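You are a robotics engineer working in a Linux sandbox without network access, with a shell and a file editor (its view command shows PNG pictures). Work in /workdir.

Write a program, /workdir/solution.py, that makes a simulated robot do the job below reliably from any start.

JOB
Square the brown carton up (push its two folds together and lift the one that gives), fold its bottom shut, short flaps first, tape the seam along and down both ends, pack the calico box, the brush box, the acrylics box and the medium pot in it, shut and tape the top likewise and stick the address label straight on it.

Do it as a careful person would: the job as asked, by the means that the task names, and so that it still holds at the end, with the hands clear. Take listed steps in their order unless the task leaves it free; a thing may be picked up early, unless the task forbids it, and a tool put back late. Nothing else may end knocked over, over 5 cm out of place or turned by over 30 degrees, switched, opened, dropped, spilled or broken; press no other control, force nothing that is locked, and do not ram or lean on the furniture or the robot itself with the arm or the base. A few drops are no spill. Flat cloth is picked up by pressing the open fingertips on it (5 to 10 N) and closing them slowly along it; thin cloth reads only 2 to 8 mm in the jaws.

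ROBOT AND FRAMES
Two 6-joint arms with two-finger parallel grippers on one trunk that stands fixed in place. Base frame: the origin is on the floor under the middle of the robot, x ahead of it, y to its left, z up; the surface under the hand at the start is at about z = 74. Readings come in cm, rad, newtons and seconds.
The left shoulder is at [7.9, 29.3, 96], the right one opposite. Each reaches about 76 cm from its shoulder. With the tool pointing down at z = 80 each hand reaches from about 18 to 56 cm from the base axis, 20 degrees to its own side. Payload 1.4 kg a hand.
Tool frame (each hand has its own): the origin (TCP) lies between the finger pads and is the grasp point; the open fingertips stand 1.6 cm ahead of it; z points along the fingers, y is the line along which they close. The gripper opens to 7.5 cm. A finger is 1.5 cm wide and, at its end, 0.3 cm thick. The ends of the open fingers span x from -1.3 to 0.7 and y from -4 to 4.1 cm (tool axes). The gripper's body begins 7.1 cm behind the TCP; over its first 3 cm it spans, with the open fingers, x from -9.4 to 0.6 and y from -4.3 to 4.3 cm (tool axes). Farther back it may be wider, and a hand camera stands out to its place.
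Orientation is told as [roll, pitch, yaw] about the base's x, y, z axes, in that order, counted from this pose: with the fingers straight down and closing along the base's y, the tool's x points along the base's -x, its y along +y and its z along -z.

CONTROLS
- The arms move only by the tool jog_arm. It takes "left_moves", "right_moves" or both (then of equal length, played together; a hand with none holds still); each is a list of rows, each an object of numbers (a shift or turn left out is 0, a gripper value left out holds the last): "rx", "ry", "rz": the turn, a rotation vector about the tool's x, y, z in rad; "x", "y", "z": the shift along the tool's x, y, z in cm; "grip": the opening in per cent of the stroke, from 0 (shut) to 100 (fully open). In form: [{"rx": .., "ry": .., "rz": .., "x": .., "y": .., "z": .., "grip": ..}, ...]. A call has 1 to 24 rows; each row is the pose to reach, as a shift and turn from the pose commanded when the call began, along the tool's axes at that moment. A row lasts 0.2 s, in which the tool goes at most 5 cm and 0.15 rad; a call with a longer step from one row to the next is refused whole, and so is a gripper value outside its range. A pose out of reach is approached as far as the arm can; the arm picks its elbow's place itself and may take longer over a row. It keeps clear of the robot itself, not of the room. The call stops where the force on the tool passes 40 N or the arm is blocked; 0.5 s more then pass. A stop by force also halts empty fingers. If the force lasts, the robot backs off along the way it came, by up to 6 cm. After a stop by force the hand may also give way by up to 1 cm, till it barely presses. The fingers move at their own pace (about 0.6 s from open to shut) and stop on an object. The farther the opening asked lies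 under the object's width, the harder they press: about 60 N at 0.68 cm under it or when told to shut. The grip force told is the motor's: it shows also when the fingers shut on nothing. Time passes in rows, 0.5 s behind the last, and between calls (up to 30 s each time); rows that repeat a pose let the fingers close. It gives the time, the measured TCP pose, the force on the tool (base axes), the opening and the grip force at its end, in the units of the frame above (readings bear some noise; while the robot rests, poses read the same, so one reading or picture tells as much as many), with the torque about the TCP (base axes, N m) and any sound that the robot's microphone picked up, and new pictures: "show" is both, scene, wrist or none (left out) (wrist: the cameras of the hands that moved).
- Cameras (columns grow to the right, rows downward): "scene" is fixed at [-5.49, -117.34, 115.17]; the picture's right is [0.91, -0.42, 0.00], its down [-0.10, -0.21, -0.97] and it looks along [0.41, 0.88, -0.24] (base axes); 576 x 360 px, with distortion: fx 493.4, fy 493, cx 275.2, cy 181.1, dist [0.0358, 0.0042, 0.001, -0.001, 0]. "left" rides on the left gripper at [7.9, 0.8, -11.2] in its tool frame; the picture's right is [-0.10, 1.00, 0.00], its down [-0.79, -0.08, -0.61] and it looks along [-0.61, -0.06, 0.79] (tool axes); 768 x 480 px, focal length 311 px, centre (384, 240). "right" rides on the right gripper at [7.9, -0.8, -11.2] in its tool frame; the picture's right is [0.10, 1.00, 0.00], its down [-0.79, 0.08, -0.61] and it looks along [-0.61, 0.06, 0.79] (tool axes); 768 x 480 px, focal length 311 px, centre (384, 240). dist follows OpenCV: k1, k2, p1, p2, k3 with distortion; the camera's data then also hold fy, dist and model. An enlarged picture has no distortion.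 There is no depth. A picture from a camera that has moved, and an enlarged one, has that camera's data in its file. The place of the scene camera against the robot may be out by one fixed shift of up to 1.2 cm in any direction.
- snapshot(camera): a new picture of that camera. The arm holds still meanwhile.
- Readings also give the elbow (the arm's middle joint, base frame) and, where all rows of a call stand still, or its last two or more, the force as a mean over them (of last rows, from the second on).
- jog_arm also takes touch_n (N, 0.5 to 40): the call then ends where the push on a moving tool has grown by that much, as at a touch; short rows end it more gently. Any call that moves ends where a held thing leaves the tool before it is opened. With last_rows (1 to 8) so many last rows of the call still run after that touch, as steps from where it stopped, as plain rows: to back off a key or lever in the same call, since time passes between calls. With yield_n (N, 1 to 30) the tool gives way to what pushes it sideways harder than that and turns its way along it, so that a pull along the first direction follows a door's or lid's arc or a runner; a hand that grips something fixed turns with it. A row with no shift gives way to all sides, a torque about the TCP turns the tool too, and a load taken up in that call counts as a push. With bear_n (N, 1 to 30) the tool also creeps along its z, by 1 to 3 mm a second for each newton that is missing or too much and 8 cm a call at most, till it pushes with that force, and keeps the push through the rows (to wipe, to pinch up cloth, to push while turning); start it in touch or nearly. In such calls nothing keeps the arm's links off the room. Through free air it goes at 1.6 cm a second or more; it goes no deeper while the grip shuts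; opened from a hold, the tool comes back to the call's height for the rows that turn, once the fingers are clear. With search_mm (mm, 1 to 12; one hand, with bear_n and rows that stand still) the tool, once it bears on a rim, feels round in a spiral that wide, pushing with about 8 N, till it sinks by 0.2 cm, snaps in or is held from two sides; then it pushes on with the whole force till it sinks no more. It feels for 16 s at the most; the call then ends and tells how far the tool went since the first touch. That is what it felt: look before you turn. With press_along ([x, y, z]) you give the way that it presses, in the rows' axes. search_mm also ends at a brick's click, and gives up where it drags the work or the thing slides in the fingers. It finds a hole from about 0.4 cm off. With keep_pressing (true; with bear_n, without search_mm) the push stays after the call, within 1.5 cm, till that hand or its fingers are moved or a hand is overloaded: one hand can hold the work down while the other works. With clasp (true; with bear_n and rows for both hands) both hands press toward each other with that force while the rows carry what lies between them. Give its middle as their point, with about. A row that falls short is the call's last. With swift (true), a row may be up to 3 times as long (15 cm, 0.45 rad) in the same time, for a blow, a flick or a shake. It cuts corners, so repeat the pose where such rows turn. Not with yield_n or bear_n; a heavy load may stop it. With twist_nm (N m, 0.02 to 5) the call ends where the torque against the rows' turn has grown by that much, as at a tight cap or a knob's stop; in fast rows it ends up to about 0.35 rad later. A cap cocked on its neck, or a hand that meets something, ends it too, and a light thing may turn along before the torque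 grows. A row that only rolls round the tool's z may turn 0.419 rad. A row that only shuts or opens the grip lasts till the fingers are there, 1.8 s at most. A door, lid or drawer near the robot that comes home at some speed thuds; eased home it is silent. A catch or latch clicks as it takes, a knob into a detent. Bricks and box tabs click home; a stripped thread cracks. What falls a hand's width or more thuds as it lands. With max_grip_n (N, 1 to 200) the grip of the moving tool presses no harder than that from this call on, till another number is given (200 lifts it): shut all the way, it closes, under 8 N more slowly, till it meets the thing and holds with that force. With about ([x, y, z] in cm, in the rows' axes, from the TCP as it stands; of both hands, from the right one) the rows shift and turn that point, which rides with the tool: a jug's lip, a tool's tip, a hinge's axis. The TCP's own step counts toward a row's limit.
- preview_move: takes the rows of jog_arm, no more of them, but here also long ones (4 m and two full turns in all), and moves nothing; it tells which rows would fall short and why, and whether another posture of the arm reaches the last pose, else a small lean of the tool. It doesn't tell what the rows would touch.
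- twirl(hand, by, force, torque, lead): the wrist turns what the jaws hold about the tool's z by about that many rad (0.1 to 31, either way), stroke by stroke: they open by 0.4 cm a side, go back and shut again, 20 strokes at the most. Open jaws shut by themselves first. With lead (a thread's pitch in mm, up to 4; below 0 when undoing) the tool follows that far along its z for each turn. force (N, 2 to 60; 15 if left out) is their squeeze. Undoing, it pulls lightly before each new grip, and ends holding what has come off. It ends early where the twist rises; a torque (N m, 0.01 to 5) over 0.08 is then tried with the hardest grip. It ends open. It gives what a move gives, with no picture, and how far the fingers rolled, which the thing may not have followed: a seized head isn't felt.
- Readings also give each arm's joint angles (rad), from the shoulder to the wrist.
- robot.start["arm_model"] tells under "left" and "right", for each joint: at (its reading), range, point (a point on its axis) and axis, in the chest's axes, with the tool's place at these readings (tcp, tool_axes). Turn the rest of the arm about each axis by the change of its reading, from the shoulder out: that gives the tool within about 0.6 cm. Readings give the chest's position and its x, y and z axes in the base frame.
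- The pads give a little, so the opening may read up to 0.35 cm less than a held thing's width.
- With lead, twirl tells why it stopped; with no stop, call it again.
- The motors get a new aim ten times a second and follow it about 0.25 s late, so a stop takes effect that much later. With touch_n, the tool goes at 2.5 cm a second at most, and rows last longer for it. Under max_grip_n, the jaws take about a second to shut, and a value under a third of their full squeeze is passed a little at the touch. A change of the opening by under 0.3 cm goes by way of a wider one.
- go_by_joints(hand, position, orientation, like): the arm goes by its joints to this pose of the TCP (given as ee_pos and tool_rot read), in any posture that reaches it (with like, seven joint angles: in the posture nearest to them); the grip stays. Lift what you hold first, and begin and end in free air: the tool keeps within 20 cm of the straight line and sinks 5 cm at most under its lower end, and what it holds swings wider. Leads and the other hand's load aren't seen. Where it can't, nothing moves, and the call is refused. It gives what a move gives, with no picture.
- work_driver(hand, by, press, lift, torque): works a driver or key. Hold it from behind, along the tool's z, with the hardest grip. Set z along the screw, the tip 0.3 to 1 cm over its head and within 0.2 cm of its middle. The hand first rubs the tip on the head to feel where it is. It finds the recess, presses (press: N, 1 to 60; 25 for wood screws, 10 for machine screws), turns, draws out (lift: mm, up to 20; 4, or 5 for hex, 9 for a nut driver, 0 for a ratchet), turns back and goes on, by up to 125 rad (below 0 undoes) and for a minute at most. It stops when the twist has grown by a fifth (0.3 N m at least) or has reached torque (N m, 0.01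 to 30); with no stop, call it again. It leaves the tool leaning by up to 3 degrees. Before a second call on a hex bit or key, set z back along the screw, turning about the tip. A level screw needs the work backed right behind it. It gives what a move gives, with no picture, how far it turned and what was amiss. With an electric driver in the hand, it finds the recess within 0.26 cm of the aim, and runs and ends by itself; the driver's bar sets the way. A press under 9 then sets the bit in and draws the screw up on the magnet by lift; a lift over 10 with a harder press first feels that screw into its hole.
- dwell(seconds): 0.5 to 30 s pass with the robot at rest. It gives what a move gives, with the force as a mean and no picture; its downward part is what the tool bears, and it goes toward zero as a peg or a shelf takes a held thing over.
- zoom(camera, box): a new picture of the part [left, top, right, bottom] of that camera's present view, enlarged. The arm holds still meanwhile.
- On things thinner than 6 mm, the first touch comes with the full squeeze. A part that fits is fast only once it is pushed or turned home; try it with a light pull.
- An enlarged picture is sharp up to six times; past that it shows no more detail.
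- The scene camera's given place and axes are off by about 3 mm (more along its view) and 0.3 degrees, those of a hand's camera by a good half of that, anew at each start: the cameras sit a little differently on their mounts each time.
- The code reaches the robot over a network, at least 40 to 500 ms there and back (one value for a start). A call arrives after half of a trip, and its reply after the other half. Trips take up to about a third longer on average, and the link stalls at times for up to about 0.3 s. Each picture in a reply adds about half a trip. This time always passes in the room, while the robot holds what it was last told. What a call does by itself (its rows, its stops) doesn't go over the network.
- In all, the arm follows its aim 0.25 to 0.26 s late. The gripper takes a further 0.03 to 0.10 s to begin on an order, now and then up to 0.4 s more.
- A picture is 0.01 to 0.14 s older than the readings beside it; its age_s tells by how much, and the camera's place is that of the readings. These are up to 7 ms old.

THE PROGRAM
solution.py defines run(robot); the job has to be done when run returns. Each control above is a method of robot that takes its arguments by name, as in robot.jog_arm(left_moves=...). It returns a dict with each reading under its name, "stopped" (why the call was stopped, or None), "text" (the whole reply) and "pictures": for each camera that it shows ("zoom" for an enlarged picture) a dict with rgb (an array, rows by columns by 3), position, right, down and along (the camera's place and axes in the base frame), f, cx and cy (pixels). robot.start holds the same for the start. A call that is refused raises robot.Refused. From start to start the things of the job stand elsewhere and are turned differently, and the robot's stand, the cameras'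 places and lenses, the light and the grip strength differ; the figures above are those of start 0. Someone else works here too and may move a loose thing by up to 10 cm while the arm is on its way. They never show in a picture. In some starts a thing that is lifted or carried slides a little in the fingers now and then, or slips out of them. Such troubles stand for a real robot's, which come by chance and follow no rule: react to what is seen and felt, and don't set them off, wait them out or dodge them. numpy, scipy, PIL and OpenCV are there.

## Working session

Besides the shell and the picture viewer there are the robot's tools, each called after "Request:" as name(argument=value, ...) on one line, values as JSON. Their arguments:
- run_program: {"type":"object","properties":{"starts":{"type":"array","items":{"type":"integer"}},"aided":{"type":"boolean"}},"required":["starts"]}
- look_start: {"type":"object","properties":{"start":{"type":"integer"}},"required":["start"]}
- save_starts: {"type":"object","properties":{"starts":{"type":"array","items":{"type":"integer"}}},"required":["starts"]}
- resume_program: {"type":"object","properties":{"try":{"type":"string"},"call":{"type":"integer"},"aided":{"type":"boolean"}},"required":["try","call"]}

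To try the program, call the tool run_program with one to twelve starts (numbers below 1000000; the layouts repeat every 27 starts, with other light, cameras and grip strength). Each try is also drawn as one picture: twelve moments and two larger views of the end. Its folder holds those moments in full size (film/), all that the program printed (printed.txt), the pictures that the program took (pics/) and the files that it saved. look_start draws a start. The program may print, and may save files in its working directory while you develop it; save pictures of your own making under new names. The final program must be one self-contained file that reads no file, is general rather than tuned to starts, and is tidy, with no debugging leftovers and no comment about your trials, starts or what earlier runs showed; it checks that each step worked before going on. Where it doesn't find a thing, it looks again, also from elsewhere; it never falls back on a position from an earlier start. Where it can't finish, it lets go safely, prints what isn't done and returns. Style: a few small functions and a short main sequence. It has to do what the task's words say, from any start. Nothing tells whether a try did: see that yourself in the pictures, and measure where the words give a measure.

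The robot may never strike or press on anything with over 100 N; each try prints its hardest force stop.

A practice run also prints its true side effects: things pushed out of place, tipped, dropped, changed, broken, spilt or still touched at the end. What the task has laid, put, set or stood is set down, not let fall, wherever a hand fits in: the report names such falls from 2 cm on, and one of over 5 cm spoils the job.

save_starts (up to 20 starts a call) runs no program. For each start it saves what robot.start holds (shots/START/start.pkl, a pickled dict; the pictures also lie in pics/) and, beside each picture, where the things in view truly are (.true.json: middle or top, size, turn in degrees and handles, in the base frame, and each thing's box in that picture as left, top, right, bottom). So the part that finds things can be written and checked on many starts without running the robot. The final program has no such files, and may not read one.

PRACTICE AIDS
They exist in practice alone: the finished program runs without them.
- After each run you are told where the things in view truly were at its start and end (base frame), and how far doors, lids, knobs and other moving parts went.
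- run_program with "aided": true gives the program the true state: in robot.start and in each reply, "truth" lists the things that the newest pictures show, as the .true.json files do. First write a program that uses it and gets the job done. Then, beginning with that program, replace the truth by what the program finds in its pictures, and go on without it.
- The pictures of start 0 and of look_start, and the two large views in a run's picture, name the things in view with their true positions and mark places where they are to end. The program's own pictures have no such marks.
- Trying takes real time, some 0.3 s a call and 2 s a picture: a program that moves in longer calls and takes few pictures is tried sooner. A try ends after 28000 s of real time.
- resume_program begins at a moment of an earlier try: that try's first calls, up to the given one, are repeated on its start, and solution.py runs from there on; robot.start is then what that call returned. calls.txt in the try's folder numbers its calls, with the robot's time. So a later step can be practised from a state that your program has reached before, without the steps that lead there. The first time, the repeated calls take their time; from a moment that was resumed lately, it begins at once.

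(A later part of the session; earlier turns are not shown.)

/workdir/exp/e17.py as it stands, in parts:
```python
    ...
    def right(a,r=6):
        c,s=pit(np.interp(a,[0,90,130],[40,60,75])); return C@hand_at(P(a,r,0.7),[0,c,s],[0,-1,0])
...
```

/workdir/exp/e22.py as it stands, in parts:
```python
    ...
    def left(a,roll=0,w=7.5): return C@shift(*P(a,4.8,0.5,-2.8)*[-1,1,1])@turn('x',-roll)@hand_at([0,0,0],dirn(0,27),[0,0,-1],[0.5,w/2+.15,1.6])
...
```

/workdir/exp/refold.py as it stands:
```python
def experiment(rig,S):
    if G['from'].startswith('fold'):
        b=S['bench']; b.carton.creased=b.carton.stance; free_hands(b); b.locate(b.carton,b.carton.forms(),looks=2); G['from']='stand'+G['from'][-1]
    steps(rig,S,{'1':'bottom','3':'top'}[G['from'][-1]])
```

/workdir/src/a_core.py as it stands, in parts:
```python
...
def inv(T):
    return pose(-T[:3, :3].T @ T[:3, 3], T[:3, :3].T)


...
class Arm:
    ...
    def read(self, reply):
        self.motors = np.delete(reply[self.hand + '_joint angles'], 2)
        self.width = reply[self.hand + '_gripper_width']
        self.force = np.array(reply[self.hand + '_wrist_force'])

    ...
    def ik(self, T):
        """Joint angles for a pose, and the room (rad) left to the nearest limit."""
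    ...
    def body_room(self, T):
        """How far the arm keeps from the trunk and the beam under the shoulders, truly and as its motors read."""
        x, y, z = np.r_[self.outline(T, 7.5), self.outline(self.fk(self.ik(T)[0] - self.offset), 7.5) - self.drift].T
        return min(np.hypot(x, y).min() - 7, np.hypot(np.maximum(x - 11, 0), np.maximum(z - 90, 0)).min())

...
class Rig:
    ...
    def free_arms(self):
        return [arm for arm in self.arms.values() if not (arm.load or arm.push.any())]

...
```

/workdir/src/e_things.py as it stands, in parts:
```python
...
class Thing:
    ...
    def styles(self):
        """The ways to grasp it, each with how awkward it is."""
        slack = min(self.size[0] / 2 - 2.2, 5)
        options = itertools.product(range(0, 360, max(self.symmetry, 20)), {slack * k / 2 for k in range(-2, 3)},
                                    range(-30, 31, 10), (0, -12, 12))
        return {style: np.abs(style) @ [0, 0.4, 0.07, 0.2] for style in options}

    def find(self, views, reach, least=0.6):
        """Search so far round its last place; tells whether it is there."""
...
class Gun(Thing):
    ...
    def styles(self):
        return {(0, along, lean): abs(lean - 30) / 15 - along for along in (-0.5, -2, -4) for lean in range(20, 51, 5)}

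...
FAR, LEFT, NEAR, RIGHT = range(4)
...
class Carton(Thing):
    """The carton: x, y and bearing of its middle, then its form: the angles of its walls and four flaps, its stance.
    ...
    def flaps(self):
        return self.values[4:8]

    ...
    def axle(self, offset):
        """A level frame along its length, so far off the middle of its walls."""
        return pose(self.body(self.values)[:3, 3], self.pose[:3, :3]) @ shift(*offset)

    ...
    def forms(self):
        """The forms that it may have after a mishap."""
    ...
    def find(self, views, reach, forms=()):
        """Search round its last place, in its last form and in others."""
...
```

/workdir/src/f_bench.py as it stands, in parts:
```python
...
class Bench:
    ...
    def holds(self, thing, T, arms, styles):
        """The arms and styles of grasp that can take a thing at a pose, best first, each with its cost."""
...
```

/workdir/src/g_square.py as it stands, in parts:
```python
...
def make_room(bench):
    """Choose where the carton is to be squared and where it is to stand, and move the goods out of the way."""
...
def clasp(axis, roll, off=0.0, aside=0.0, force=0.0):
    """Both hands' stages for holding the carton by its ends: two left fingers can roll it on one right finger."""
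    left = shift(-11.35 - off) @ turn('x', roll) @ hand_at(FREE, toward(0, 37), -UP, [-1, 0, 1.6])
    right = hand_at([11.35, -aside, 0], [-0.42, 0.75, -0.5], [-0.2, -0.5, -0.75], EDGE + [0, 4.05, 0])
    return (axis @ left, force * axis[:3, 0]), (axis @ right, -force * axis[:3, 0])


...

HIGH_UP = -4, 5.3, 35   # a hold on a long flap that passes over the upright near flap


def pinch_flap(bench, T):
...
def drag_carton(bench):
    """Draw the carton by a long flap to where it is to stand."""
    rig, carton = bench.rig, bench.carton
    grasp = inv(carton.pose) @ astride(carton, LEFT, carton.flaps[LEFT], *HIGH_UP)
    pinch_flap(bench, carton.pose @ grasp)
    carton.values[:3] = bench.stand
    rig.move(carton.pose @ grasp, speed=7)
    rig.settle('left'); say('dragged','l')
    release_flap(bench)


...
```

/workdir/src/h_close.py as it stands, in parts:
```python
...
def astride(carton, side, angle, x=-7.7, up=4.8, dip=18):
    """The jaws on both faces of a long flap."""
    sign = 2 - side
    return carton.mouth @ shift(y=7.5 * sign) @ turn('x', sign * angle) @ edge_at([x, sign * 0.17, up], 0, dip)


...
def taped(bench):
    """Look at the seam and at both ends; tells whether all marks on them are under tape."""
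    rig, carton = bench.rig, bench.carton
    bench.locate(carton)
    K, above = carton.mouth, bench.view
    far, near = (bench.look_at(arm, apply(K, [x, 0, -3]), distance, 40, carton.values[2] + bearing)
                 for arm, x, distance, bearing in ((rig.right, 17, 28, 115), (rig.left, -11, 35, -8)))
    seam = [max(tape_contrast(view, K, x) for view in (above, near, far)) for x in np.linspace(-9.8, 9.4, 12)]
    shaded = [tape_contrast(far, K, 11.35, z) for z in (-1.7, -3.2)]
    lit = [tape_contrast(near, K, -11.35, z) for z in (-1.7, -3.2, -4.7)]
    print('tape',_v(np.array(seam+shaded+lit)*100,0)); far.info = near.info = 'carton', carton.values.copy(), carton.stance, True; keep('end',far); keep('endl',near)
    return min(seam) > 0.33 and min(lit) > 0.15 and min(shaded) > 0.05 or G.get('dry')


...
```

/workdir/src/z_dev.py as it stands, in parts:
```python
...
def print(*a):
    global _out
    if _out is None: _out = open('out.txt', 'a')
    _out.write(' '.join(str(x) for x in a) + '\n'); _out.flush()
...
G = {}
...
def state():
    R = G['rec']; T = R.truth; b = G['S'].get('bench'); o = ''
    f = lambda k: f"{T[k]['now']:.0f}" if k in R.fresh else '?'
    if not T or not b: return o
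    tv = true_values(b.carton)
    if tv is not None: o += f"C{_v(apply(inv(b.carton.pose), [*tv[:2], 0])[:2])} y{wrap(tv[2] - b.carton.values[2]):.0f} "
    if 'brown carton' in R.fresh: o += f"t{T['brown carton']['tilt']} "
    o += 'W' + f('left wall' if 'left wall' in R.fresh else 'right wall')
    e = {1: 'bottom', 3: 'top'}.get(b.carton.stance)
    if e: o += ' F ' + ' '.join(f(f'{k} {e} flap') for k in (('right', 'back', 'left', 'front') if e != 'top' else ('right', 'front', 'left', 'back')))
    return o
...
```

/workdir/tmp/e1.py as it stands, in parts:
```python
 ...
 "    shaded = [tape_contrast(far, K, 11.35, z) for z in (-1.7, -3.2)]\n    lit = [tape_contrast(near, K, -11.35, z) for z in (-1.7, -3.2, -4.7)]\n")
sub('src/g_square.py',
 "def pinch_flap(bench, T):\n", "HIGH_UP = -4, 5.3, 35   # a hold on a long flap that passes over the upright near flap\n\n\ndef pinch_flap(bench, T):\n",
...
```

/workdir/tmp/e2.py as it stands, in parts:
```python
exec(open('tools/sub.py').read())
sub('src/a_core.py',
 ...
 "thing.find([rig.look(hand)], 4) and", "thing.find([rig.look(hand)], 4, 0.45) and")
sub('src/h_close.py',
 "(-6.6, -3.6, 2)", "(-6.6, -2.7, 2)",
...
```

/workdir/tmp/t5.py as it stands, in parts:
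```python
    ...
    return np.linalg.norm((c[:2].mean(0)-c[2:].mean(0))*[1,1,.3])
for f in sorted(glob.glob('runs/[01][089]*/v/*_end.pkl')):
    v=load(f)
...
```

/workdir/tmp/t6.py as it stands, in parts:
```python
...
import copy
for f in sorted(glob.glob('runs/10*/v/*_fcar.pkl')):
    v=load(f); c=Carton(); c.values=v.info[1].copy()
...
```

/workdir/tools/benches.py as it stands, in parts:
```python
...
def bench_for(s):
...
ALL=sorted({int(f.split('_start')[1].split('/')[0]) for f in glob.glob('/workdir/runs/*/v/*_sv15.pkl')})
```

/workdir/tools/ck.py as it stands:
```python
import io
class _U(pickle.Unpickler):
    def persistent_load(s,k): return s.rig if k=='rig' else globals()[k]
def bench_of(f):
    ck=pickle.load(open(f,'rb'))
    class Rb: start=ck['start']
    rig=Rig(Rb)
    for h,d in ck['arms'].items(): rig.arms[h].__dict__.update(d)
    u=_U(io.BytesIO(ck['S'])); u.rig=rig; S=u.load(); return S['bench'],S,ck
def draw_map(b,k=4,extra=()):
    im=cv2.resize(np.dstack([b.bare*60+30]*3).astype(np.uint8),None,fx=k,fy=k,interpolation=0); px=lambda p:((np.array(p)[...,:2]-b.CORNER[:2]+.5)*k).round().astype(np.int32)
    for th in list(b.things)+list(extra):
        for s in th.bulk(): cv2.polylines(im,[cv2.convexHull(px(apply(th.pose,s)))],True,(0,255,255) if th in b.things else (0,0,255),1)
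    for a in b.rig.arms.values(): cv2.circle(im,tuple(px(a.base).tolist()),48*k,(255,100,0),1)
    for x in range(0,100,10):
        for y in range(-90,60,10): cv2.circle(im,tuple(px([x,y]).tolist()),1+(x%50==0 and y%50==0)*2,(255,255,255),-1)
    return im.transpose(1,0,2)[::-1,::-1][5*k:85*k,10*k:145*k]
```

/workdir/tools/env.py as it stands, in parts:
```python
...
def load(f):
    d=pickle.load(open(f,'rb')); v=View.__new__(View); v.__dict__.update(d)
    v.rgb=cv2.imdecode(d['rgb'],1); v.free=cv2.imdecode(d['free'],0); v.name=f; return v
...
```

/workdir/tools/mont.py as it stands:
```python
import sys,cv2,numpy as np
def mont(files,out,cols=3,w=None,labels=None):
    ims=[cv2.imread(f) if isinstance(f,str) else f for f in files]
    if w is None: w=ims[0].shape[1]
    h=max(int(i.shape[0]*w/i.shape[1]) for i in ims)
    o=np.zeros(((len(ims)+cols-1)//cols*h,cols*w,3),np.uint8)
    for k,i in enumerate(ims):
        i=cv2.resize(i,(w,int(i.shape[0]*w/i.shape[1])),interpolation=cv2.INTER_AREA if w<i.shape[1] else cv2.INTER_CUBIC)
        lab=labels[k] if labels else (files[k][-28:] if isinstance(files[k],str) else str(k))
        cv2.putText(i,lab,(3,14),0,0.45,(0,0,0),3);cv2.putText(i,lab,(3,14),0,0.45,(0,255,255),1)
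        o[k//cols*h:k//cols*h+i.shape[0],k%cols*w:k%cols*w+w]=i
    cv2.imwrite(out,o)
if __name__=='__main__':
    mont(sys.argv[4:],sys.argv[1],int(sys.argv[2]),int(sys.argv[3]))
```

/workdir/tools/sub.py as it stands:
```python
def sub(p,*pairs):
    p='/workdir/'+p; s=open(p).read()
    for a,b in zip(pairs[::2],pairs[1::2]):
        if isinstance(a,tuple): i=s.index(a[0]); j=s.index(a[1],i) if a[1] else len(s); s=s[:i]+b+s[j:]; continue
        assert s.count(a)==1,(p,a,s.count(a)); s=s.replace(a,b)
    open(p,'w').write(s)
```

```bash
cd /workdir && ./lg 115:121 0 200 190 | head -50; ls runs/115_start121/v | head -40
```

```text
[156] find carton  s0.78 47.0,-12.8,-40.5,87.1 92,52,92,51 err -.2,.2,1.2,-1.1 88 F 88 51 88 53
[158] find carton  s0.89 47.2,-12.6,-41.2,87.4 87,52,94,52 err 0,.3,.5,-.8 88 F 88 51 88 53
tape 39,52,30,31,53,41,41,24,40,37,36,56,1,1,2,1,2
[167] pinch 0.28 l d0,.3,.7 F0,-0,-1 | C6.4,1.4 y-3 W90 F 88 55 87 52
[171] dragged l d-.1,.2,.5 F6,-0,-5 | C6.3,1.8 y-1 W90 F 88 57 87 52
[175] find carton  s0.79 47.2,-15.2,-17.4,89.3 81,52,97,52 err 0,.4,.3,-.3 90 F 87 51 87 52
[178] pinch 0.28 l d-.1,1.0,.4 F1,-1,-2 | C5.9,1.9 y-1 W90 F 88 57 87 53
[182] dragged l d.0,.3,.4 F6,-1,-5 | C6.0,1.5 y-1 W90 F 88 55 87 52
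[186] find carton  s0.79 49.6,-19.5,-35.8,89.1 82,52,94,50 err -.1,.5,.3,-.7 90 F 87 51 87 52
[189] pinch 0.28 l d-.1,0,.9 F1,0,-1 | C6.4,1.5 y-3 W90 F 88 56 87 52
[193] dragged l d.1,-.1,.4 F-1,-0,-4 | C7.2,1.7 y-3 W90 F 88 61 88 52
[197] find carton  s0.85 48.1,-13.9,-16.5,89.3 81,52,94,50 err -.1,.5,.2,-.3 90 F 87 51 87 52
[200] pinch 0.26 l d-.2,1.0,.4 F0,-1,-3 | C6.4,1.9 y-2 W90 F 88 57 87 53
156_fcar.jpg
156_fcar.pkl
158_fcar.jpg
158_fcar.pkl
164_end.jpg
164_end.pkl
164_endl.jpg
164_endl.pkl
175_fcar.jpg
175_fcar.pkl
186_fcar.jpg
186_fcar.pkl
197_fcar.jpg
197_fcar.pkl
208_fcar.jpg
208_fcar.pkl
213_mishap_s.jpg
213_mishap_s.pkl
221_fcar.jpg
221_fcar.pkl
224_fcar.jpg
224_fcar.pkl
230_end.jpg
230_end.pkl
230_endl.jpg
230_endl.pkl
239_fcar.jpg
239_fcar.pkl
243_mishap_s.jpg
243_mishap_s.pkl
250_fcar.jpg
250_fcar.pkl
252_fcar.jpg
252_fcar.pkl
258_end.jpg
258_end.pkl
258_endl.jpg
258_endl.pkl
269_fcar.jpg
269_fcar.pkl
```

```bash
cd /workdir && cat > /tmp/e.py <<'EOF'
exec(open('tools/sub.py').read())
sub('src/g_square.py',
"""HIGH_UP = -4, 5.3, 35   # a hold on a long flap that passes over the upright near flap
""",
"""HIGH_UP = -4, 5.3, 35     # a hold on a long flap that passes over the upright near flap
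END_ON = -8.3, 4.8, 10    # one that keeps clear of the other long flap when both are half shut
""",
"""    grasp = inv(carton.pose) @ astride(carton, LEFT, carton.flaps[LEFT], *HIGH_UP)
""",
"""    hold = END_ON if carton.creased == carton.stance else HIGH_UP
    grasp = inv(carton.pose) @ astride(carton, LEFT, carton.flaps[LEFT], *hold)
""")
EOF
python3 /tmp/e.py && ./mk exp/refold.py 'runs/114_start1[12][17]/ck_[fs]*[13].pkl' nodry
```

```text
16:32:32
```

Request:
resume_program(try="114_start121", call=148, aided=true)

```text
start 121: the program ran to its end; ended at 628 s after 92 calls; force stops 0; side effects: none; picture: runs/116_start121/film.png
truly, at the start (base frame, cm): brown carton middle [49.5, -22.4, 74.2], turned -78.0 degrees; calico box middle [43.4, -2.2, 75.8], turned 30.0 degrees; brown carton inside top [45.4, -23.3, 81.8], turned -78.0 degrees; brush box middle [39.3, 4.8, 75.0], turned 29.0 degrees; acrylics box middle [28.0, 14.3, 75.7], turned 6.0 degrees; medium pot middle [35.9, 23.1, 75.9], turned -129.0 degrees; address label middle [58.7, 9.2, 81.5], turned -65.0 degrees; used flat brush middle [21.6, 50.6, 84.6], turned -45.0 degrees; used round brush middle [20.6, 50.2, 84.1], turned -45.0 degrees; used filbert brush middle [21.7, 51.8, 83.6], turned -45.0 degrees; brown brush pot middle [19.8, 52.3, 80.2], turned -45.0 degrees; brown carton left bottom flap middle [40.7, -20.6, 74.8], turned to 0.0 degrees (shut 90.0, open 0.0); brown carton front bottom flap middle [41.1, -24.2, 74.2], turned to 0.0 degrees (shut 90.0, open 0.0); brown carton left wall middle [48.8, -19.0, 74.8], turned to 2.0 degrees (shut 90.0, open 0.0); brown carton back bottom flap middle [44.1, -38.8, 75.1], turned to 0.0 degrees (shut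 90.0, open 0.0); brown carton left top flap middle [56.9, -17.3, 74.8], turned to 0.0 degrees (shut 90.0, open 0.0)
truly, at the end (base frame, cm): brown carton middle [41.9, -23.1, 86.4], turned -38.0 degrees; calico box middle [45.7, 17.0, 75.8], turned 14.0 degrees; brown carton inside top [46.6, -17.0, 90.6], turned -38.0 degrees; brush box middle [39.3, 4.8, 75.0], turned 29.0 degrees; acrylics box middle [28.0, 14.3, 75.7], turned 6.0 degrees; address label middle [58.7, 9.2, 81.5], turned -65.0 degrees; brown carton left bottom flap middle [40.9, -12.5, 90.8], turned to 89.9 degrees (shut 90.0, open 0.0); brown carton left wall middle [37.9, -10.2, 86.4], turned to 89.8 degrees (shut 90.0, open 0.0); brown carton back bottom flap middle [49.0, -14.0, 91.2], turned to 90.0 degrees (shut 90.0, open 0.0); brown carton front bottom flap middle [44.3, -20.1, 91.2], turned to 90.2 degrees (shut 90.0, open 0.0); brown carton left top flap middle [37.9, -10.2, 78.2], turned to 0.0 degrees (shut 90.0, open 0.0); brown carton back wall middle [51.4, -11.0, 86.4], turned to 90.2 degrees (shut 90.0, open 0.0); brown carton right bottom flap middle [52.5, -21.6, 90.8], turned to 89.9 degrees (shut 90.0, open 0.0); brown carton front top flap middle [42.0, -23.0, 77.8], turned to 1.5 degrees (shut 90.0, open 0.0); brown carton back top flap middle [51.4, -11.0, 77.8], turned to 0.5 degrees (shut 90.0, open 0.0); brown carton right wall middle [55.5, -23.9, 86.4], turned to 89.8 degrees (shut 90.0, open 0.0)
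truly, parts that move: brown carton left bottom flap turns from 90 (shut) to 0 (open) degrees: 0 at the start, 0 to 90 on the way, 89.9 at the end; brown carton front bottom flap turns from 90 (shut) to 0 (open) degrees: 0 at the start, 0 to 90.3 on the way, 90.2 at the end; brown carton left wall turns from 90 (shut) to 0 (open) degrees: 2 at the start, 2 to 89.9 on the way, 89.8 at the end; brown carton back bottom flap turns from 90 (shut) to 0 (open) degrees: 0 at the start, 0 to 90 on the way, 90 at the end; brown carton left top flap turns from 90 (shut) to 0 (open) degrees: 0 at the start, 0 to 0 on the way, 0 at the end; brown carton right bottom flap turns from 90 (shut) to 0 (open) degrees: 90 at the start, 87 to 90 on the way, 89.9 at the end; brown carton back wall turns from 90 (shut) to 0 (open) degrees: 90.2 at the start, 90.1 to 92 on the way, 90.2 at the end; brown carton right wall turns from 90 (shut) to 0 (open) degrees: 89.8 at the start, 88 to 89.9 on the way, 89.8 at the end
```

```bash
cd /workdir; ./lg 116:121 0 999 170; python3 tools/t_roll2.py '9.0,1.0' 0,2 runs/116_start121
```

```text
[156] find carton  s0.74 47.1,-12.8,-40.2,86.9 92,93,92,94 err -.2,.1,1.3,-1.3 88 F 88 51 88 53
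[158] find carton  s0.88 47.3,-12.6,-41.1,87.2 92,77,95,69 err .0,.3,.5,-1.0 88 F 88 51 88 53
tape 43,51,35,35,49,41,43,52,39,38,35,47,1,1,3,2,2
[168] clasp l d.2,-.3,.6 F10,0,-2 r d.2,-.6,-1.3 F-7,-0,-0 | C.1,-.3 y-1 W89 F 88 51 88 52
[169] down l d.3,-.4,.4 F9,-0,-1 r d.4,-.5,-1.1 F-7,-1,-0 | C.3,-.2 y-0 W90 F 87 51 87 51
[173] find carton  s0.92 45.9,-15.2,-41.9,88.2 92,78,97,54 err .1,.2,.5,-1.7 90 F 87 51 87 51
[175] find tape g  s0.83 56.2,-48.8,41.5  err -.5,.3,-.5
== checkpoint stand1 at call 175, 470 s, real 52
[177] 52 l d-.3,.1,-1.4 F-2,0,-3 | C-.1,-.2 y-0 W90 F 88 70 88 51
[179] first l d-.7,-.2,-1.8 F-0,0,-2 r d-.4,1.5,-.3 F1,-2,-7 | C-.1,-.4 y-0 W90 F 90 73 90 90
[180] 90 l d.2,.5,.4 F-1,-1,-9 r d-.5,.8,-.3 F1,-1,-8 | C-.2,-1.0 y-0 W90 F 90 90 90 90
[185] find carton  s0.73 45.0,-15.5,-42.2,89.5 90,94,100,93 err -.1,.4,.1,-.4 90 F 90 90 90 90
   tip 1.4,-1.0,.4
== checkpoint fold1 at call 185, 496 s, real 73
[187] find tape g  s0.86 56.2,-48.8,42.9
[189] find tape g  s0.87 56.5,-49.1,41.8  err -.2,.0,-.2
[195] find tape g  s0.77 56.7,-48.9,43.3  err .0,.2,1.3
[199] 14.5,-5.0,8.0 r d-.8,-.1,-.1 F1,2,-4 | C.3,-.3 y-0
[200] 12.6,-5.0,5.0 r d.4,-.1,-.3 F-0,1,-2 | C.3,-.3 y-0
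[201] 12.7,-5.0,5.0,-5.0,0.0 r d.7,.0,-.3 F-5,1,-1 | C.3,-.2 y-0
[202] 13.4,-0.8,5.0,-5.0,0.0 r d0,-.3,-.4 F-4,1,-2 | C.3,-.2 y-0 <rip>
[203] 13.4,2.4,2.0 r d-.5,.1,0 F0,1,-3 | C.3,-.2 y-0
[204] 8.9,2.3,.0,.0,.0 r d-.7,0,-.2 F0,2,-3 | C.3,-.2 y-0
[205] 9.3,2.4,.0,.0,.0 r d-.5,-.5,-.6 F0,2,-4 | C.3,-.2 y-0
[206] 9.0,1.0,.0 r d-.7,.2,.3 F0,1,-3 | C.3,-.2 y-0 <rip>
[207] 8.3,1.3,.0,-.3,-7.0 r d-.5,.1,-.1 F-0,1,-10 | C.3,-.2 y-0 <rip>
[208] 5.7,1.2,10.0,-0.5,-7.0 r d-.1,.0,.0 F0,2,-9 | C.3,-.2 y-0 <rip>
[210] -2.0,1.2,25.0,-0.8,-7.5 r d-.1,-.4,.1 F0,1,-8 | C.3,.2 y-0 <rip, rip, rip>
[211] -7.5,1.3,38.0,-0.8,-7.5 r d-.3,-.7,-.2 F-1,-1,-3 | C.3,.2 y-0 <rip, rip>
[212] -9.6,1.1,42.0,-0.8,-7.5 r d.3,-.4,.1 F-2,-1,-4 | C.3,.3 y0
[213] -13.5,1.2,47.0 r d-.1,-.5,.1 F-1,-0,3 | C.3,.3 y-0
[215] brace l d-.7,-.3,0 F-1,0,-11 | C.3,.3 y-0
[216] -13.8,-2.0,47.0,0.0,0.0 r d-.1,-.4,.4 F-0,1,1 | C.3,.3 y-0
[217] -12.5,-2.2,47.0 r d-1.1,.6,.7 F0,1,2 | C.3,.3 y-0
[218] -13.6,-1.7,47.0,6.0,0.0 r d1.3,-1.4,.3 F2,-1,4 | C1.3,.0 y3 <rip>
[219] -12.3,-5.6,47.0,6.0,0.0 r d.9,-1.1,.5 F5,2,2 | C2.3,0 y4 <rip>
[220] -12.3,-5.9,47.0,6.0,0.0 r d.9,-1.1,.6 F5,2,2 | C2.3,0 y4
[222] -14.7,-5.0,28.0 r d-.4,-.8,-.6 F-0,-1,3 | C2.3,0 y4
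[225] 24.0,4.0,10.0 r d.8,-.1,-.1 F0,1,-2 | C2.3,-.1 y4 W90 F 90 90 ? 90 <snap>
[234] find carton  s0.77 46.7,-16.7,-37.6,88.7 91,94,103,92 err .0,.3,.3,-1.1 90 F 90 90 90 90
tape 60,59,55,56,62,64,67,69,71,64,69,64,10,10,49,49,47
== checkpoint bottom at call 240, 628 s, real 222
end 240 calls 628 s real 222 cpu 13
116:121 206 b8.3,1.3 T9.1,1.5,1.5/-2 | b7.8,1.2 T8.3,1.4,1.4/-2
```

```bash
cd /workdir && cat tools/benches.py | head -30; cat > /tmp/t.py <<'EOF'
exec(open('tools/benches.py').read())
b=bench_for(121); c=b.carton; r=b.rig
for st in (1,3):
  for xy in ((45.7,-15),(49,-18),(48,-12),(43,-13)):
    o=''
    for yaw in (-60,-50,-42,-35,-28,-20,-12):
        c.values=np.r_[*xy,yaw,90,90,52,90,52,st]
        (L,_),(R,_)=clasp(c.axle((0,2,1)),0,2.2,6)
        (L2,_),(R2,_)=clasp(c.axle((0,2,1)),0)
        o+=f' | {yaw} {r.left.ik(L)[1]:.2f} {r.left.body_room(L):.0f} {min(r.right.ik(R)[1],r.right.ik(R2)[1]):.2f}'
    print(st,xy,o)
EOF
python3 /tmp/t.py
```

```text
# benches for all surveyed layouts (cached values)
exec(open('/workdir/tools/env.py').read()); exec(open('/workdir/tools/ck.py').read())
def bench_for(s):
    global survey
    d=sorted(glob.glob(f'/workdir/runs/*_start{s}/v/*_sv15.pkl'))[-1].split('/v/')[0]; ck=pickle.load(open(d+'/ck_cal.pkl','rb'))
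    class Rb: start=ck['start']
    rig=Rig(Rb)
    for h,e in ck['arms'].items(): rig.arms[h].__dict__.update(e)
    c=f'/workdir/tmp/bench{s}.pkl'
    if not os.path.exists(c):
        survey=lambda rig:survey_views(d)[0]; b=Bench(rig); pickle.dump(([t.values for t in b.things],b.bare),open(c,'wb'))
    V,bare=pickle.load(open(c,'rb')); b=Bench.__new__(Bench); b.rig,b.carton,b.gun,b.label,b.goods=rig,Carton(),Gun(),Label(),goods(); b.things=[b.carton,b.gun,b.label]+b.goods; b.bare=bare
    for t,v in zip(b.things,V): t.values=v
    b.truth=ck['truth']; return b
ALL=sorted({int(f.split('_start')[1].split('/')[0]) for f in glob.glob('/workdir/runs/*/v/*_sv15.pkl')})
1 (45.7, -15)  | -60 0.89 16 0.48 | -50 0.81 14 0.45 | -42 0.80 11 0.20 | -35 0.84 9 -0.69 | -28 0.90 7 -1.46 | -20 0.99 5 -2.30 | -12 0.86 4 -3.12
1 (49, -18)  | -60 1.10 16 0.47 | -50 1.02 14 0.16 | -42 1.00 13 -0.91 | -35 1.03 11 -1.73 | -28 1.10 10 -2.52 | -20 1.02 8 -3.37 | -12 0.89 7 -4.24
1 (48, -12)  | -60 0.91 18 0.52 | -50 0.81 16 0.47 | -42 0.78 14 -0.02 | -35 0.79 11 -1.01 | -28 0.84 9 -1.85 | -20 0.94 7 -2.78 | -12 0.91 6 -3.65
1 (43, -13)  | -60 0.74 16 0.49 | -50 0.67 12 0.46 | -42 0.67 9 0.45 | -35 0.70 6 0.19 | -28 0.77 4 -0.69 | -20 0.90 2 -1.51 | -12 0.83 1 -2.28
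3 (45.7, -15)  | -60 0.82 16 0.48 | -50 0.75 13 0.45 | -42 0.74 11 0.34 | -35 0.77 9 -0.46 | -28 0.83 7 -1.24 | -20 0.95 5 -2.08 | -12 0.86 4 -2.86
3 (49, -18)  | -60 1.03 16 0.47 | -50 0.95 14 0.30 | -42 0.94 13 -0.68 | -35 0.97 11 -1.50 | -28 1.03 10 -2.30 | -20 1.02 8 -3.15 | -12 0.89 7 -3.95
3 (48, -12)  | -60 0.84 18 0.52 | -50 0.74 15 0.47 | -42 0.71 13 0.17 | -35 0.72 11 -0.79 | -28 0.77 9 -1.62 | -20 0.87 7 -2.56 | -12 0.91 6 -3.43
3 (43, -13)  | -60 0.67 14 0.49 | -50 0.60 11 0.46 | -42 0.59 9 0.45 | -35 0.63 6 0.33 | -28 0.70 4 -0.46 | -20 0.82 2 -1.29 | -12 0.83 1 -2.07
```

```bash
cd /workdir && cat tools/env.py; cat > /tmp/t.py <<'EOF'
exec(open('tools/env.py').read())
import sys
for d in sys.argv[1:]:
  for f in sorted(glob.glob(d+'/v/*_end.pkl')):
    n=int(f.split('/')[-1][:3]); ab=[g for g in sorted(glob.glob(d+'/v/*_fcar.pkl')) if int(g.split('/')[-1][:3])<n][-1]
    V=[load(ab),load(f),load(f.replace('_end','_endl'))]
    c=Carton(); c.values=V[1].info[1].copy(); c.creased=c.stance; v0=c.values.copy()
    ok=c.find(V,2,c.forms()); T={**V[0].truth,**V[1].truth,**V[2].truth}; e='bottom' if c.stance==1 else 'top'
    print(f[5:-8],v0[4:8].round(),ok,c.values[4:8].round(),[round(T[f'{k} {e} flap']['now']) if f'{k} {e} flap' in T else '?' for k in('back','front')])
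EOF
python3 /tmp/t.py runs/116_start121 runs/115_start121 runs/114_start117 runs/114_start124 2>&1 | tail -40
```

```text
import glob,os,pickle,sys,json
os.environ['OPENBLAS_NUM_THREADS']='1'
for f in sorted(glob.glob('/workdir/src/[a-y]_*.py')): exec(compile(open(f).read(),f,'exec'))
np.set_printoptions(precision=2,suppress=True,linewidth=220)
sys.path.insert(0,'/workdir/tools')
from mont import mont
def load(f):
    d=pickle.load(open(f,'rb')); v=View.__new__(View); v.__dict__.update(d)
    v.rgb=cv2.imdecode(d['rgb'],1); v.free=cv2.imdecode(d['free'],0); v.name=f; return v
def start(s): return pickle.load(open(f'/workdir/shots/{s}/start.pkl','rb'))
def truth0(s):
    T={}
    for c in ['scene','left','right']:
        for t in json.load(open(f'/workdir/shots/{s}/pics/000_{c}.true.json'))['things']: T[t['name'].replace('brown carton ','')]=t
    return T
def draw_box(im,v,T,size,col=(0,255,0),k=1):
    P=np.array([[a,b,c] for a in(-1,1) for b in(-1,1) for c in(-1,1)])*np.array(size)/2; uv=((v.project(apply(T,P))+.5)*k-.5)
    for i in range(8):
        for b in(1,2,4):
            if not i&b: cv2.line(im,tuple((uv[i]*16).astype(int).tolist()),tuple((uv[i|b]*16).astype(int).tolist()),col,1,cv2.LINE_AA,4)
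def draw_line(im,v,P,col=(0,255,0),closed=False,k=1):
    cv2.polylines(im,[(((v.project(P)+.5)*k-.5)*16).astype(np.int32)],closed,col,1,cv2.LINE_AA,4)

def survey_views(d):
    V=[load(f) for f in sorted(glob.glob(d+'/v/*_sv*.pkl'))]
    for v in V: v.grey=np.median(V[HANDS.index(v.hand)].rgb[380:450,250:500],axis=(0,1))
    return V,pickle.load(open(d+'/ck_cal.pkl','rb'))['truth']
116_start121/v/164 [92. 77. 95. 69.] True [91. 54. 86. 51.] [51, 53]
116_start121/v/240 [ 91.  94. 103.  92.] True [ 95.  98. 105.  96.] [90, 90]
115_start121/v/164 [87. 52. 94. 52.] True [87. 53. 90. 52.] [51, 53]
115_start121/v/230 [87. 50. 97. 52.] True [86. 54. 97. 50.] [49, 52]
115_start121/v/258 [82. 49. 96. 50.] True [91. 50. 91. 51.] [48, 51]
115_start121/v/300 [81. 51. 98. 52.] True [92. 56. 93. 52.] [50, 52]
115_start121/v/342 [90. 51. 98. 51.] True [90. 55. 93. 51.] [50, 52]
115_start121/v/372 [90. 48. 99. 51.] True [90. 56. 94. 50.] [48, 51]
114_start117/v/205 [ 94.  91. 103.  90.] True [87. 87. 93. 86.] [90, 90]
114_start117/v/295 [90. 68. 92. 85.] True [87. 86. 94. 85.] [90, 90]
114_start117/v/690 [93. 91. 97. 53.] True [83. 62. 90. 48.] [52, 52]
114_start117/v/769 [ 95.  94. 103.  53.] True [82. 53. 92. 48.] [52, 52]
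114_start117/v/847 [ 96.  90. 103.  52.] True [83. 56. 87. 49.] [52, 52]
114_start124/v/191 [102.  94. 103.  94.] True [101. 101. 109. 103.] [90, 90]
114_start124/v/609 [ 98.  96. 103.  76.] True [90. 84. 94. 80.] [52, 52]
114_start124/v/704 [ 98.  96. 104.  78.] True [ 93. 107. 109.  60.] [52, 52]
114_start124/v/804 [ 96.  94. 102.  86.] True [ 93.  94. 106.  73.] [48, 53]
```

```bash
cd /workdir && grep -n "END_ON" src/*.py && cat > /tmp/e.py <<'EOF'
exec(open('tools/sub.py').read())
sub('src/h_close.py',
"""    return min(seam) > 0.33 and min(lit) > 0.15 and min(shaded) > 0.05 or G.get('dry')
""",
"""    covered = min(seam) > 0.33 and min(lit) > 0.15 and min(shaded) > 0.05 or G.get('dry')
    if not covered:
        carton.find([above, far, near], 2, carton.forms())   # the low views show how far the flaps have sprung open
    return covered
""")
EOF
python3 /tmp/e.py && ./mk exp/refold.py 'runs/114_start1[12][17]/ck_[fs]*[13].pkl' nodry; ls runs | tail -3; grep checkpoint runs/114_start117/out.txt; cat src/i_pack.py
```

```text
src/g_square.py:177:END_ON = -8.3, 4.8, 10    # one that keeps clear of the other long flap when both are half shut
src/g_square.py:198:    hold = END_ON if carton.creased == carton.stance else HIGH_UP
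16:54:06
114_start130
115_start121
116_start121
== checkpoint cal at call 21, 36 s, real 54
== checkpoint room at call 38, 81 s, real 87
== checkpoint square at call 66, 183 s, real 180
== checkpoint stand1 at call 95, 268 s, real 257
== checkpoint fold1 at call 144, 407 s, real 379
== checkpoint bottom at call 295, 775 s, real 754
== checkpoint over at call 328, 872 s, real 827
== checkpoint pack at call 478, 1180 s, real 1093
== checkpoint stand3 at call 480, 1184 s, real 1097
== checkpoint fold3 at call 629, 1511 s, real 1441


# ---------------------------------------------------------------- packing and labelling

def packing_style(bench, thing, T, y):
    """How the right hand can grasp a thing at a pose so that both fit into the carton, or None."""
    styles = {(bearing, along, lean, side): abs(lean) / 20 for bearing, along, lean, side in thing.styles()
              if -20 <= lean <= 10 and abs(0.19 * lean + along) < 2 - thing.size[0] / 35 * (along != 0) and side * y >= 0}
    return next((style for cost, _, style in bench.holds(thing, T, [bench.rig.right], styles) if cost < 2.5), None)


def lower_in(bench, lean, y, z):
    """Set the held thing down in the carton, so far from its middle and so high."""
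    rig, carton, arm, thing = bench.rig, bench.carton, bench.rig.right, bench.rig.right.load

    def inside(y, z):
        return carton.pose @ shift(0, y, z) @ thing.grasp(0, -0.19 * lean, lean, 2.6 * y)
    rig.swing(right=inside(0, 19.5), over=19.5)
    bench.locate(carton); print('inhand',thing.name[:3],lean,inhand(thing))
    rig.move(right=inside(0, 18.5), speed=6)
    rig.settle('right', tries=1)
    rig.move(right=[inside(0, 7.5), inside(y, 7), inside(y, z - 0.2)], speed=9); say('in','r')
    require(arm.pose[2, 3] < inside(y, 9.4 - thing.size[2])[2, 3], f'the {thing.name} does not go in')
    let_go(rig, arm, 1)
    bench.things.remove(thing)
    rig.move(right=[inside(0, 10), inside(0, 18)]); say('out'); shot('out',cams='r')


def fell_in(bench, thing):
    """Whether a thing that was last known over the open carton is nowhere on the table, and its colour shows inside."""
    with contextlib.suppress(Unfinished):
        bench.locate(thing)
    if bench.carton.distance([thing.pose[:3, 3]]) > 0:
        return False
    view = bench.look_at(bench.rig.right, bench.carton.mouth[:3, 3], 26); keep('inside',view)
    return chart([view], thing.colours, bench.carton.pose @ shift(-10, -6.5, 4), (20, 13), 2)[0].sum() > 20


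def bring_near(bench, thing, y):
    """Lay a thing where the right hand can take it; other goods make way if they have to."""
    wish = np.r_[apply(on_table(*bench.stand), [-20, 7, 0])[:2], 30]
    others = [other for other in bench.others(thing) if other in bench.goods]
    others.sort(key=lambda other: -np.linalg.norm(other.values[:2] - wish[:2]))
    while not carry(bench, thing, (
            place for place in bench.places(thing, wish, range(-180, 180, 20), bench.others(thing), 2, reach=12)
            if all(packing_style(bench, thing, shift(d, d) @ on_table(*place), y) for d in (0.6, -0.6)))):
        require(others, f'the {thing.name} cannot be brought near')
        set_aside(bench, others.pop(), [relay(bench)])


def pack(bench, thing, y, z):
    """Put a thing in the carton with the right hand."""
    if not packing_style(bench, thing, bench.locate(thing), y):
        bring_near(bench, thing, y)
    style = packing_style(bench, thing, thing.pose, y); print('style',thing.name[:3],style and _v(style),thing.values)
    require(style, f'the {thing.name} is out of reach')
    take(bench, thing, bench.rig.right, thing.grasp(*style))
    lower_in(bench, style[2], y, z)


def pack_goods(bench):
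    """Pack the goods in two stacks: the brush box on the calico box, the pot on the acrylics box."""
    for thing in bench.goods[::-1]:
        if thing in bench.things and fell_in(bench, thing):
            bench.things.remove(thing)
    for thing, y, z in zip(bench.goods, (-3.7, -3.7, 3.2, 3.2), (0.75, 4.35, 0.75, 4.15)):
        if thing in bench.things:
            stand_carton(bench, UPRIGHT)
            pack(bench, thing, y, z)
    bench.locate(bench.carton)


def peeling_way(bench):
    """The hand's way to the label's free end and off its feeder, as straight and as level as reach and room allow.

    Also gives the hand's pose in the frame of a label that it is about to lay down."""
    B = bench.label.pose @ shift(-3.6, 0, 7.45)
    for dip, bearing, side in sorted(lattice(range(15, 44, 4), range(-60, 1, 10), (90, -90)),
                                     key=lambda option: option @ [1, -0.5, -0.1]):
        grasp, laying = (hand_at(FREE, toward(bearing, d), toward(bearing + side, 0)) for d in (dip, max(33 + bearing / 1.8, 4)))
        way = [B @ shift(*step) @ grasp for step in (-4 * toward(bearing, 5), FREE, (-3, 0, 1), (-5, 0, 4), (-6, 0, 9))]
        if all(bench.rig.left.ik(T)[1] > 0.02 and bench.clearance(apply(T, hull(3)), bench.label) > 1.2 for T in way[:4]):
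            return way, laying
    raise Unfinished('the label is out of reach')


def peel_label(bench):
    """Pinch the label's free end and draw it off its feeder; gives the hand's pose for laying it down."""
    rig = bench.rig
    bench.locate(bench.label, first=rig.left)
    way, laying = peeling_way(bench)
    bench.visit(rig.left, way[0], 3)
    rig.settle('left')
    rig.move(way[1], speed=4, hold=2)
    rig.grip(10, left=0); say(f'pinch {rig.left.width} {_v(way[1][:3,2]@bench.label.pose[:3,:3],2)}','l'); shot('pinch',cams='l')
    require(rig.left.width < 0.25, 'the fingers do not shut on the label')
    rig.move(way[2:], speed=4); shot('peeled',cams='l')
    return laying


def lay_label(bench, laying):
    """Lay the label on the left long flap, far end first, and dab it down."""
    rig, K = bench.rig, bench.carton.mouth @ shift(-2, 4, 0.35)

    def held(x, z):
        return K @ shift(x, 0, z) @ laying

    def dab(x, z, press=0):
        return K @ hand_at([x, 0, z], toward(120, 50), -UP), -press * UP
    rig.swing(held(-1.4, 5.8), dab(8, 4)[0], over=K[2, 3] - TABLE + 8, grips=dict(right=0))
    rig.settle(*HANDS); shot('hover',K[:3,3],14,cams='r')
    rig.move([held(-1.6, 4.7), held(-2.5, 3), held(-2.9, 2), held(-3, 1)], speed=3); shot('low',K[:3,3],14)
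    rig.move(right=[dab(3, 2), dab(3, 0.3), dab(3, 0.3, 6)], speed=6)
    rig.move(held(-3, 1.6), grips=dict(left=1.6), hold=2)
    rig.move([held(-3, 1.6) @ shift(z=-back) for back in (2.5, 7)], speed=4)
    for x in (0, -3, 3):
        rig.move(right=[(rig.right.fk(rig.right.goal), FREE), shift(z=1.5) @ rig.right.fk(rig.right.goal),
                        dab(x, 1.8), dab(x, 0.3), dab(x, 0.3, 7)], speed=8, hold=2)
    rig.move(right=[dab(3, 0.3), dab(3, 4)])


def label_skew(bench):
    """By how many degrees the label lies askew on the carton's top; None if it is not there."""
    C, bearing = bench.locate(bench.carton), bench.carton.values[2]
    label = Thing('stuck label', ['white'], [block((-4.5, 4.5), (-3, 3), (10.25, 10.35))],
                  values=(*apply(C, [-1.5, 4, 0])[:2], bearing))
    found = label.find([bench.view], 5) and np.all(np.abs(inv(C) @ label.pose)[:2, 3] < (8, 6))
    print('label',found,_v((inv(C)@label.pose)[:2,3]),round(wrap(label.values[2]-bench.carton.values[2],180),1))
    return abs(wrap(label.values[2] - bearing, 180)) if found else None


def stick_label(bench):
    if (skew := label_skew(bench)) is None:
        lay_label(bench, peel_label(bench))
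        skew = label_skew(bench)
    require(skew is not None, 'the label is not on the carton')
    require(skew < 8, 'the label is askew')
```

Request:
resume_program(try="114_start121", call=148, aided=true)

```text
start 121: the program ran to its end; ended at 634 s after 94 calls; force stops 0; side effects: none; picture: runs/117_start121/film.png
truly, at the start (base frame, cm): brown carton middle [49.5, -22.4, 74.2], turned -78.0 degrees; calico box middle [43.4, -2.2, 75.8], turned 30.0 degrees; brown carton inside top [45.4, -23.3, 81.8], turned -78.0 degrees; brush box middle [39.3, 4.8, 75.0], turned 29.0 degrees; acrylics box middle [28.0, 14.3, 75.7], turned 6.0 degrees; medium pot middle [35.9, 23.1, 75.9], turned -129.0 degrees; address label middle [58.7, 9.2, 81.5], turned -65.0 degrees; used flat brush middle [21.6, 50.6, 84.6], turned -45.0 degrees; used round brush middle [20.6, 50.2, 84.1], turned -45.0 degrees; used filbert brush middle [21.7, 51.8, 83.6], turned -45.0 degrees; brown brush pot middle [19.8, 52.3, 80.2], turned -45.0 degrees; brown carton left bottom flap middle [40.7, -20.6, 74.8], turned to 0.0 degrees (shut 90.0, open 0.0); brown carton front bottom flap middle [41.1, -24.2, 74.2], turned to 0.0 degrees (shut 90.0, open 0.0); brown carton left wall middle [48.8, -19.0, 74.8], turned to 2.0 degrees (shut 90.0, open 0.0); brown carton back bottom flap middle [44.1, -38.8, 75.1], turned to 0.0 degrees (shut 90.0, open 0.0); brown carton left top flap middle [56.9, -17.3, 74.8], turned to 0.0 degrees (shut 90.0, open 0.0)
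truly, at the end (base frame, cm): brown carton middle [42.9, -24.2, 86.4], turned -34.0 degrees; calico box middle [45.7, 17.0, 75.8], turned 14.0 degrees; brown carton inside top [47.2, -17.8, 90.6], turned -34.0 degrees; brush box middle [39.3, 4.8, 75.0], turned 29.0 degrees; acrylics box middle [28.0, 14.3, 75.7], turned 6.0 degrees; address label middle [58.7, 9.2, 81.5], turned -65.0 degrees; brown carton left bottom flap middle [41.2, -13.9, 90.8], turned to 89.8 degrees (shut 90.0, open 0.0); brown carton left wall middle [38.0, -11.7, 86.4], turned to 88.6 degrees (shut 90.0, open 0.0); brown carton back bottom flap middle [49.6, -14.8, 91.2], turned to 90.2 degrees (shut 90.0, open 0.0); brown carton front bottom flap middle [45.1, -21.0, 91.2], turned to 90.2 degrees (shut 90.0, open 0.0); brown carton left top flap middle [38.0, -11.7, 78.2], turned to 0.0 degrees (shut 90.0, open 0.0); brown carton back wall middle [51.7, -11.6, 86.4], turned to 91.4 degrees (shut 90.0, open 0.0); brown carton right bottom flap middle [53.5, -21.9, 90.8], turned to 89.8 degrees (shut 90.0, open 0.0); brown carton front top flap middle [43.0, -24.1, 77.8], turned to 1.2 degrees (shut 90.0, open 0.0); brown carton back top flap middle [51.7, -11.6, 77.8], turned to 0.1 degrees (shut 90.0, open 0.0); brown carton right wall middle [56.7, -24.1, 86.4], turned to 88.6 degrees (shut 90.0, open 0.0)
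truly, parts that move: brown carton left bottom flap turns from 90 (shut) to 0 (open) degrees: 0 at the start, 0 to 90 on the way, 89.8 at the end; brown carton front bottom flap turns from 90 (shut) to 0 (open) degrees: 0 at the start, 0 to 90.3 on the way, 90.2 at the end; brown carton left wall turns from 90 (shut) to 0 (open) degrees: 2 at the start, 2 to 89.8 on the way, 88.6 at the end; brown carton back bottom flap turns from 90 (shut) to 0 (open) degrees: 0 at the start, 0 to 90.2 on the way, 90.2 at the end; brown carton left top flap turns from 90 (shut) to 0 (open) degrees: 0 at the start, 0 to 0 on the way, 0 at the end; brown carton right bottom flap turns from 90 (shut) to 0 (open) degrees: 90 at the start, 88.2 to 90 on the way, 89.8 at the end; brown carton back wall turns from 90 (shut) to 0 (open) degrees: 90.2 at the start, 90.2 to 92 on the way, 91.4 at the end; brown carton right wall turns from 90 (shut) to 0 (open) degrees: 89.8 at the start, 88 to 89.8 on the way, 88.6 at the end
```

```bash
cd /workdir; ./lg 117:121 0 999 150 | grep -v "rip>" | head -50
```

```text
[156] find carton  s0.71 47.2,-12.7,-40.3,86.0 98,93,105,94 err 0,.1,1.6,-2.2 88 F 88 51 88 53
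[158] find carton  s0.89 47.4,-12.7,-41.3,86.1 98,77,106,70 err .2,.1,.6,-2.1 88 F 88 51 88 53
tape 48,51,35,80,54,46,43,47,37,38,32,60,1,1,2,0,3
[164] find carton  s0.87 47.2,-12.6,-41.7,87.2 89,53,90,52 err .0,.2,.2,-1.0 88 F 88 51 88 53
[167] pinch 0.3 l d-.2,.1,-.2 F-0,-0,0 | C.2,-.3 y-0 W88 F 88 54 88 53
[169] dragged l d-.1,.0,-.1 F4,1,-1 | C.4,-.4 y-0 W88 F 88 53 88 52
[174] find carton  s0.92 45.4,-14.8,-41.2,87.8 87,52,92,52 err 0,.4,.4,-.6 88 F 88 51 88 52
[176] find tape g  s0.84 56.1,-49.0,41.2  err -.6,.1,-.8
== checkpoint stand1 at call 176, 473 s, real 58
[178] 52 l d-.1,.0,-1.4 F-2,1,-3 | C.3,-.3 y-0 W89 F 89 70 88 52
[180] first l d-.7,-.3,-2.1 F0,0,-1 r d-.3,1.4,-.4 F1,-2,-7 | C.3,-.6 y-1 W89 F 90 76 90 90
[181] 90 l d.2,.8,.3 F-1,-1,-9 r d-.2,.9,-.4 F1,-1,-8 | C.3,-.9 y-1 W89 F 90 90 90 90
[186] find carton  s0.72 44.9,-15.3,-41.1,88.0 91,93,100,93 err -.1,.5,.6,-.6 89 F 90 90 90 90
   tip 1.1,-.9,.4
== checkpoint fold1 at call 186, 499 s, real 81
[188] find tape g  s0.86 56.2,-48.7,42.2
[190] find tape g  s0.88 56.6,-49.0,41.6  err -.1,.1,-.4
[197] find tape g  s0.79 57.0,-49.3,41.5  err .0,.1,.5
[201] 14.5,-5.0,8.0 r d-.9,-.3,-.6 F1,2,-2 | C.4,-.3 y-1
[202] 12.6,-5.0,5.0 r d1.4,-.1,0 F-0,1,-3 | C.4,-.3 y-1
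[205] 14.1,2.4,2.0 r d-.2,-.1,.2 F0,2,-4 | C.4,-.3 y-1
[206] 8.9,2.3,.0,.0,.0 r d-.5,-.1,-.2 F0,2,-3 | C.4,-.3 y-1
[207] 9.2,2.4,.0,.0,.0 r d-.6,-.3,-.5 F0,1,-3 | C.4,-.3 y-1
[215] -13.5,1.4,47.0 r d0,-.4,.2 F-1,-0,3 | C.3,.1 y-1
[217] brace l d-.9,-.2,0 F-2,0,-11 | C.3,.1 y-1
[219] -12.5,-2.2,47.0 r d-1.4,.8,.8 F0,-0,2 | C.3,.1 y-1
[220] -13.9,-1.7,47.0,6.0,0.0 r d1.6,-1.7,.2 F3,0,3 | C1.8,-.4 y4
[222] -12.3,-6.0,47.0,6.0,0.0 r d1.7,-1.7,.7 F5,2,1 | C3.6,-.3 y8
[224] -14.7,-5.0,28.0 r d-.6,-.7,-.5 F0,1,1 | C3.6,-.3 y8
[227] 24.0,4.0,10.0 r d1.1,-.3,-.1 F1,2,-4 | C3.4,-.4 y7 <snap>
[236] find carton  s0.80 47.1,-17.6,-33.9,87.7 92,92,100,92 err -.3,.3,-.4,-.9 89 F 90 90 90 90
tape 58,57,56,58,54,55,56,56,56,71,61,45,18,10,66,57,56
== checkpoint bottom at call 242, 633 s, real 207
end 242 calls 633 s real 207 cpu 18
```

```bash
cd /workdir && cat tools/t_map.py; cat > /tmp/t.py <<'EOF'
exec(open('tools/benches.py').read())
print([s for s in ALL if s%27==19])
b=bench_for(19)
for t in b.things: print(t.name,t.values[:3])
EOF
python3 /tmp/t.py; ls runs | grep 'start19$'
```

```text
exec(open('tools/benches.py').read())
ims=[]
for s in map(int,sys.argv[1:]):
    b=bench_for(s); d=sorted(glob.glob(f'/workdir/runs/*_start{s}/v/*_sv15.pkl'))[-1].split('/v/')[0]; V,_=survey_views(d)
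    F=[v.flatten(shift(*b.CORNER),(100,150),4) for v in V]
    im=np.ma.median(np.ma.array([f for f,m in F],mask=[np.repeat(m[...,None]==0,3,2) for f,m in F]),axis=0).filled(0).astype(np.uint8)[:,:,::-1].copy()
    cv2.drawContours(im,cv2.findContours(cv2.resize(b.bare,None,fx=4,fy=4,interpolation=0),cv2.RETR_LIST,1)[0],-1,(0,255,0))
    for t in b.things:
        for p in t.bulk(): cv2.polylines(im,[((apply(t.pose,p[:len(p)//2])-b.CORNER)[:,:2]*4).astype(np.int32)],True,(0,0,255))
    ims.append(im.transpose(1,0,2)[::-1,::-1])
cv2.imwrite('tmp/o.png',np.hstack(ims))
[19]
carton [  30.38  -26.15 -130.49]
tape gun [ 20.34 -52.5  -26.78]
address label [ 65.38  -2.23 -49.71]
calico box [ 46.25  -2.77 -15.97]
brush box [ 43.68   5.53 -21.37]
acrylics box [ 46.22  23.03 -83.3 ]
medium pot [57.32  8.43  0.11]
059_start19
```

```bash
cd /workdir && python3 tools/t_map.py 19 && cat > /tmp/t.py <<'EOF'
exec(open('tools/benches.py').read())
b=bench_for(19)
b.locate=lambda *a,**k: a[0].pose
def carry(bench,thing,places):
    places=list(itertools.islice(places,400))
    opts=bench.holds(thing,thing.pose,bench.rig.free_arms(),thing.styles())
    print(thing.name,len(places),'places', np.round(places[:3],0) if places else '', 'holds',[(round(c,1),a.hand,s) for c,a,s in opts[:3]])
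    plan=bench.plan(thing,iter(places))
    if plan: thing.values=np.array(plan[2]); print('  ->',plan[0].hand,plan[2])
    return bool(plan)
try: make_room(b)
except Unfinished as e: print(e)
print(b.mat,b.site)
EOF
python3 /tmp/t.py
```

```text
calico box 107 places [[ 60.  19. -31.]
 [ 61.  17. -16.]
 [ 61.  17. -31.]] holds [(np.float64(0.9), 'right', (0, 0.0, -10, 0)), (np.float64(1.2), 'right', (0, -2.5, 0, 0)), (np.float64(1.5), 'left', (0, 0.0, -20, 0))]
  -> left [ 59.55  18.78 -30.97]
brush box 0 places  holds [(np.float64(0.4), 'right', (180, 0.0, 0, 0)), (np.float64(0.7), 'left', (0, 0.0, -10, 0)), (np.float64(1.0), 'left', (0, -2.5, 0, 0))]
the brush box cannot be moved out of the way
[  44.5   -7.5 -102. ] [ 42.7 -15.  -42. ]
```

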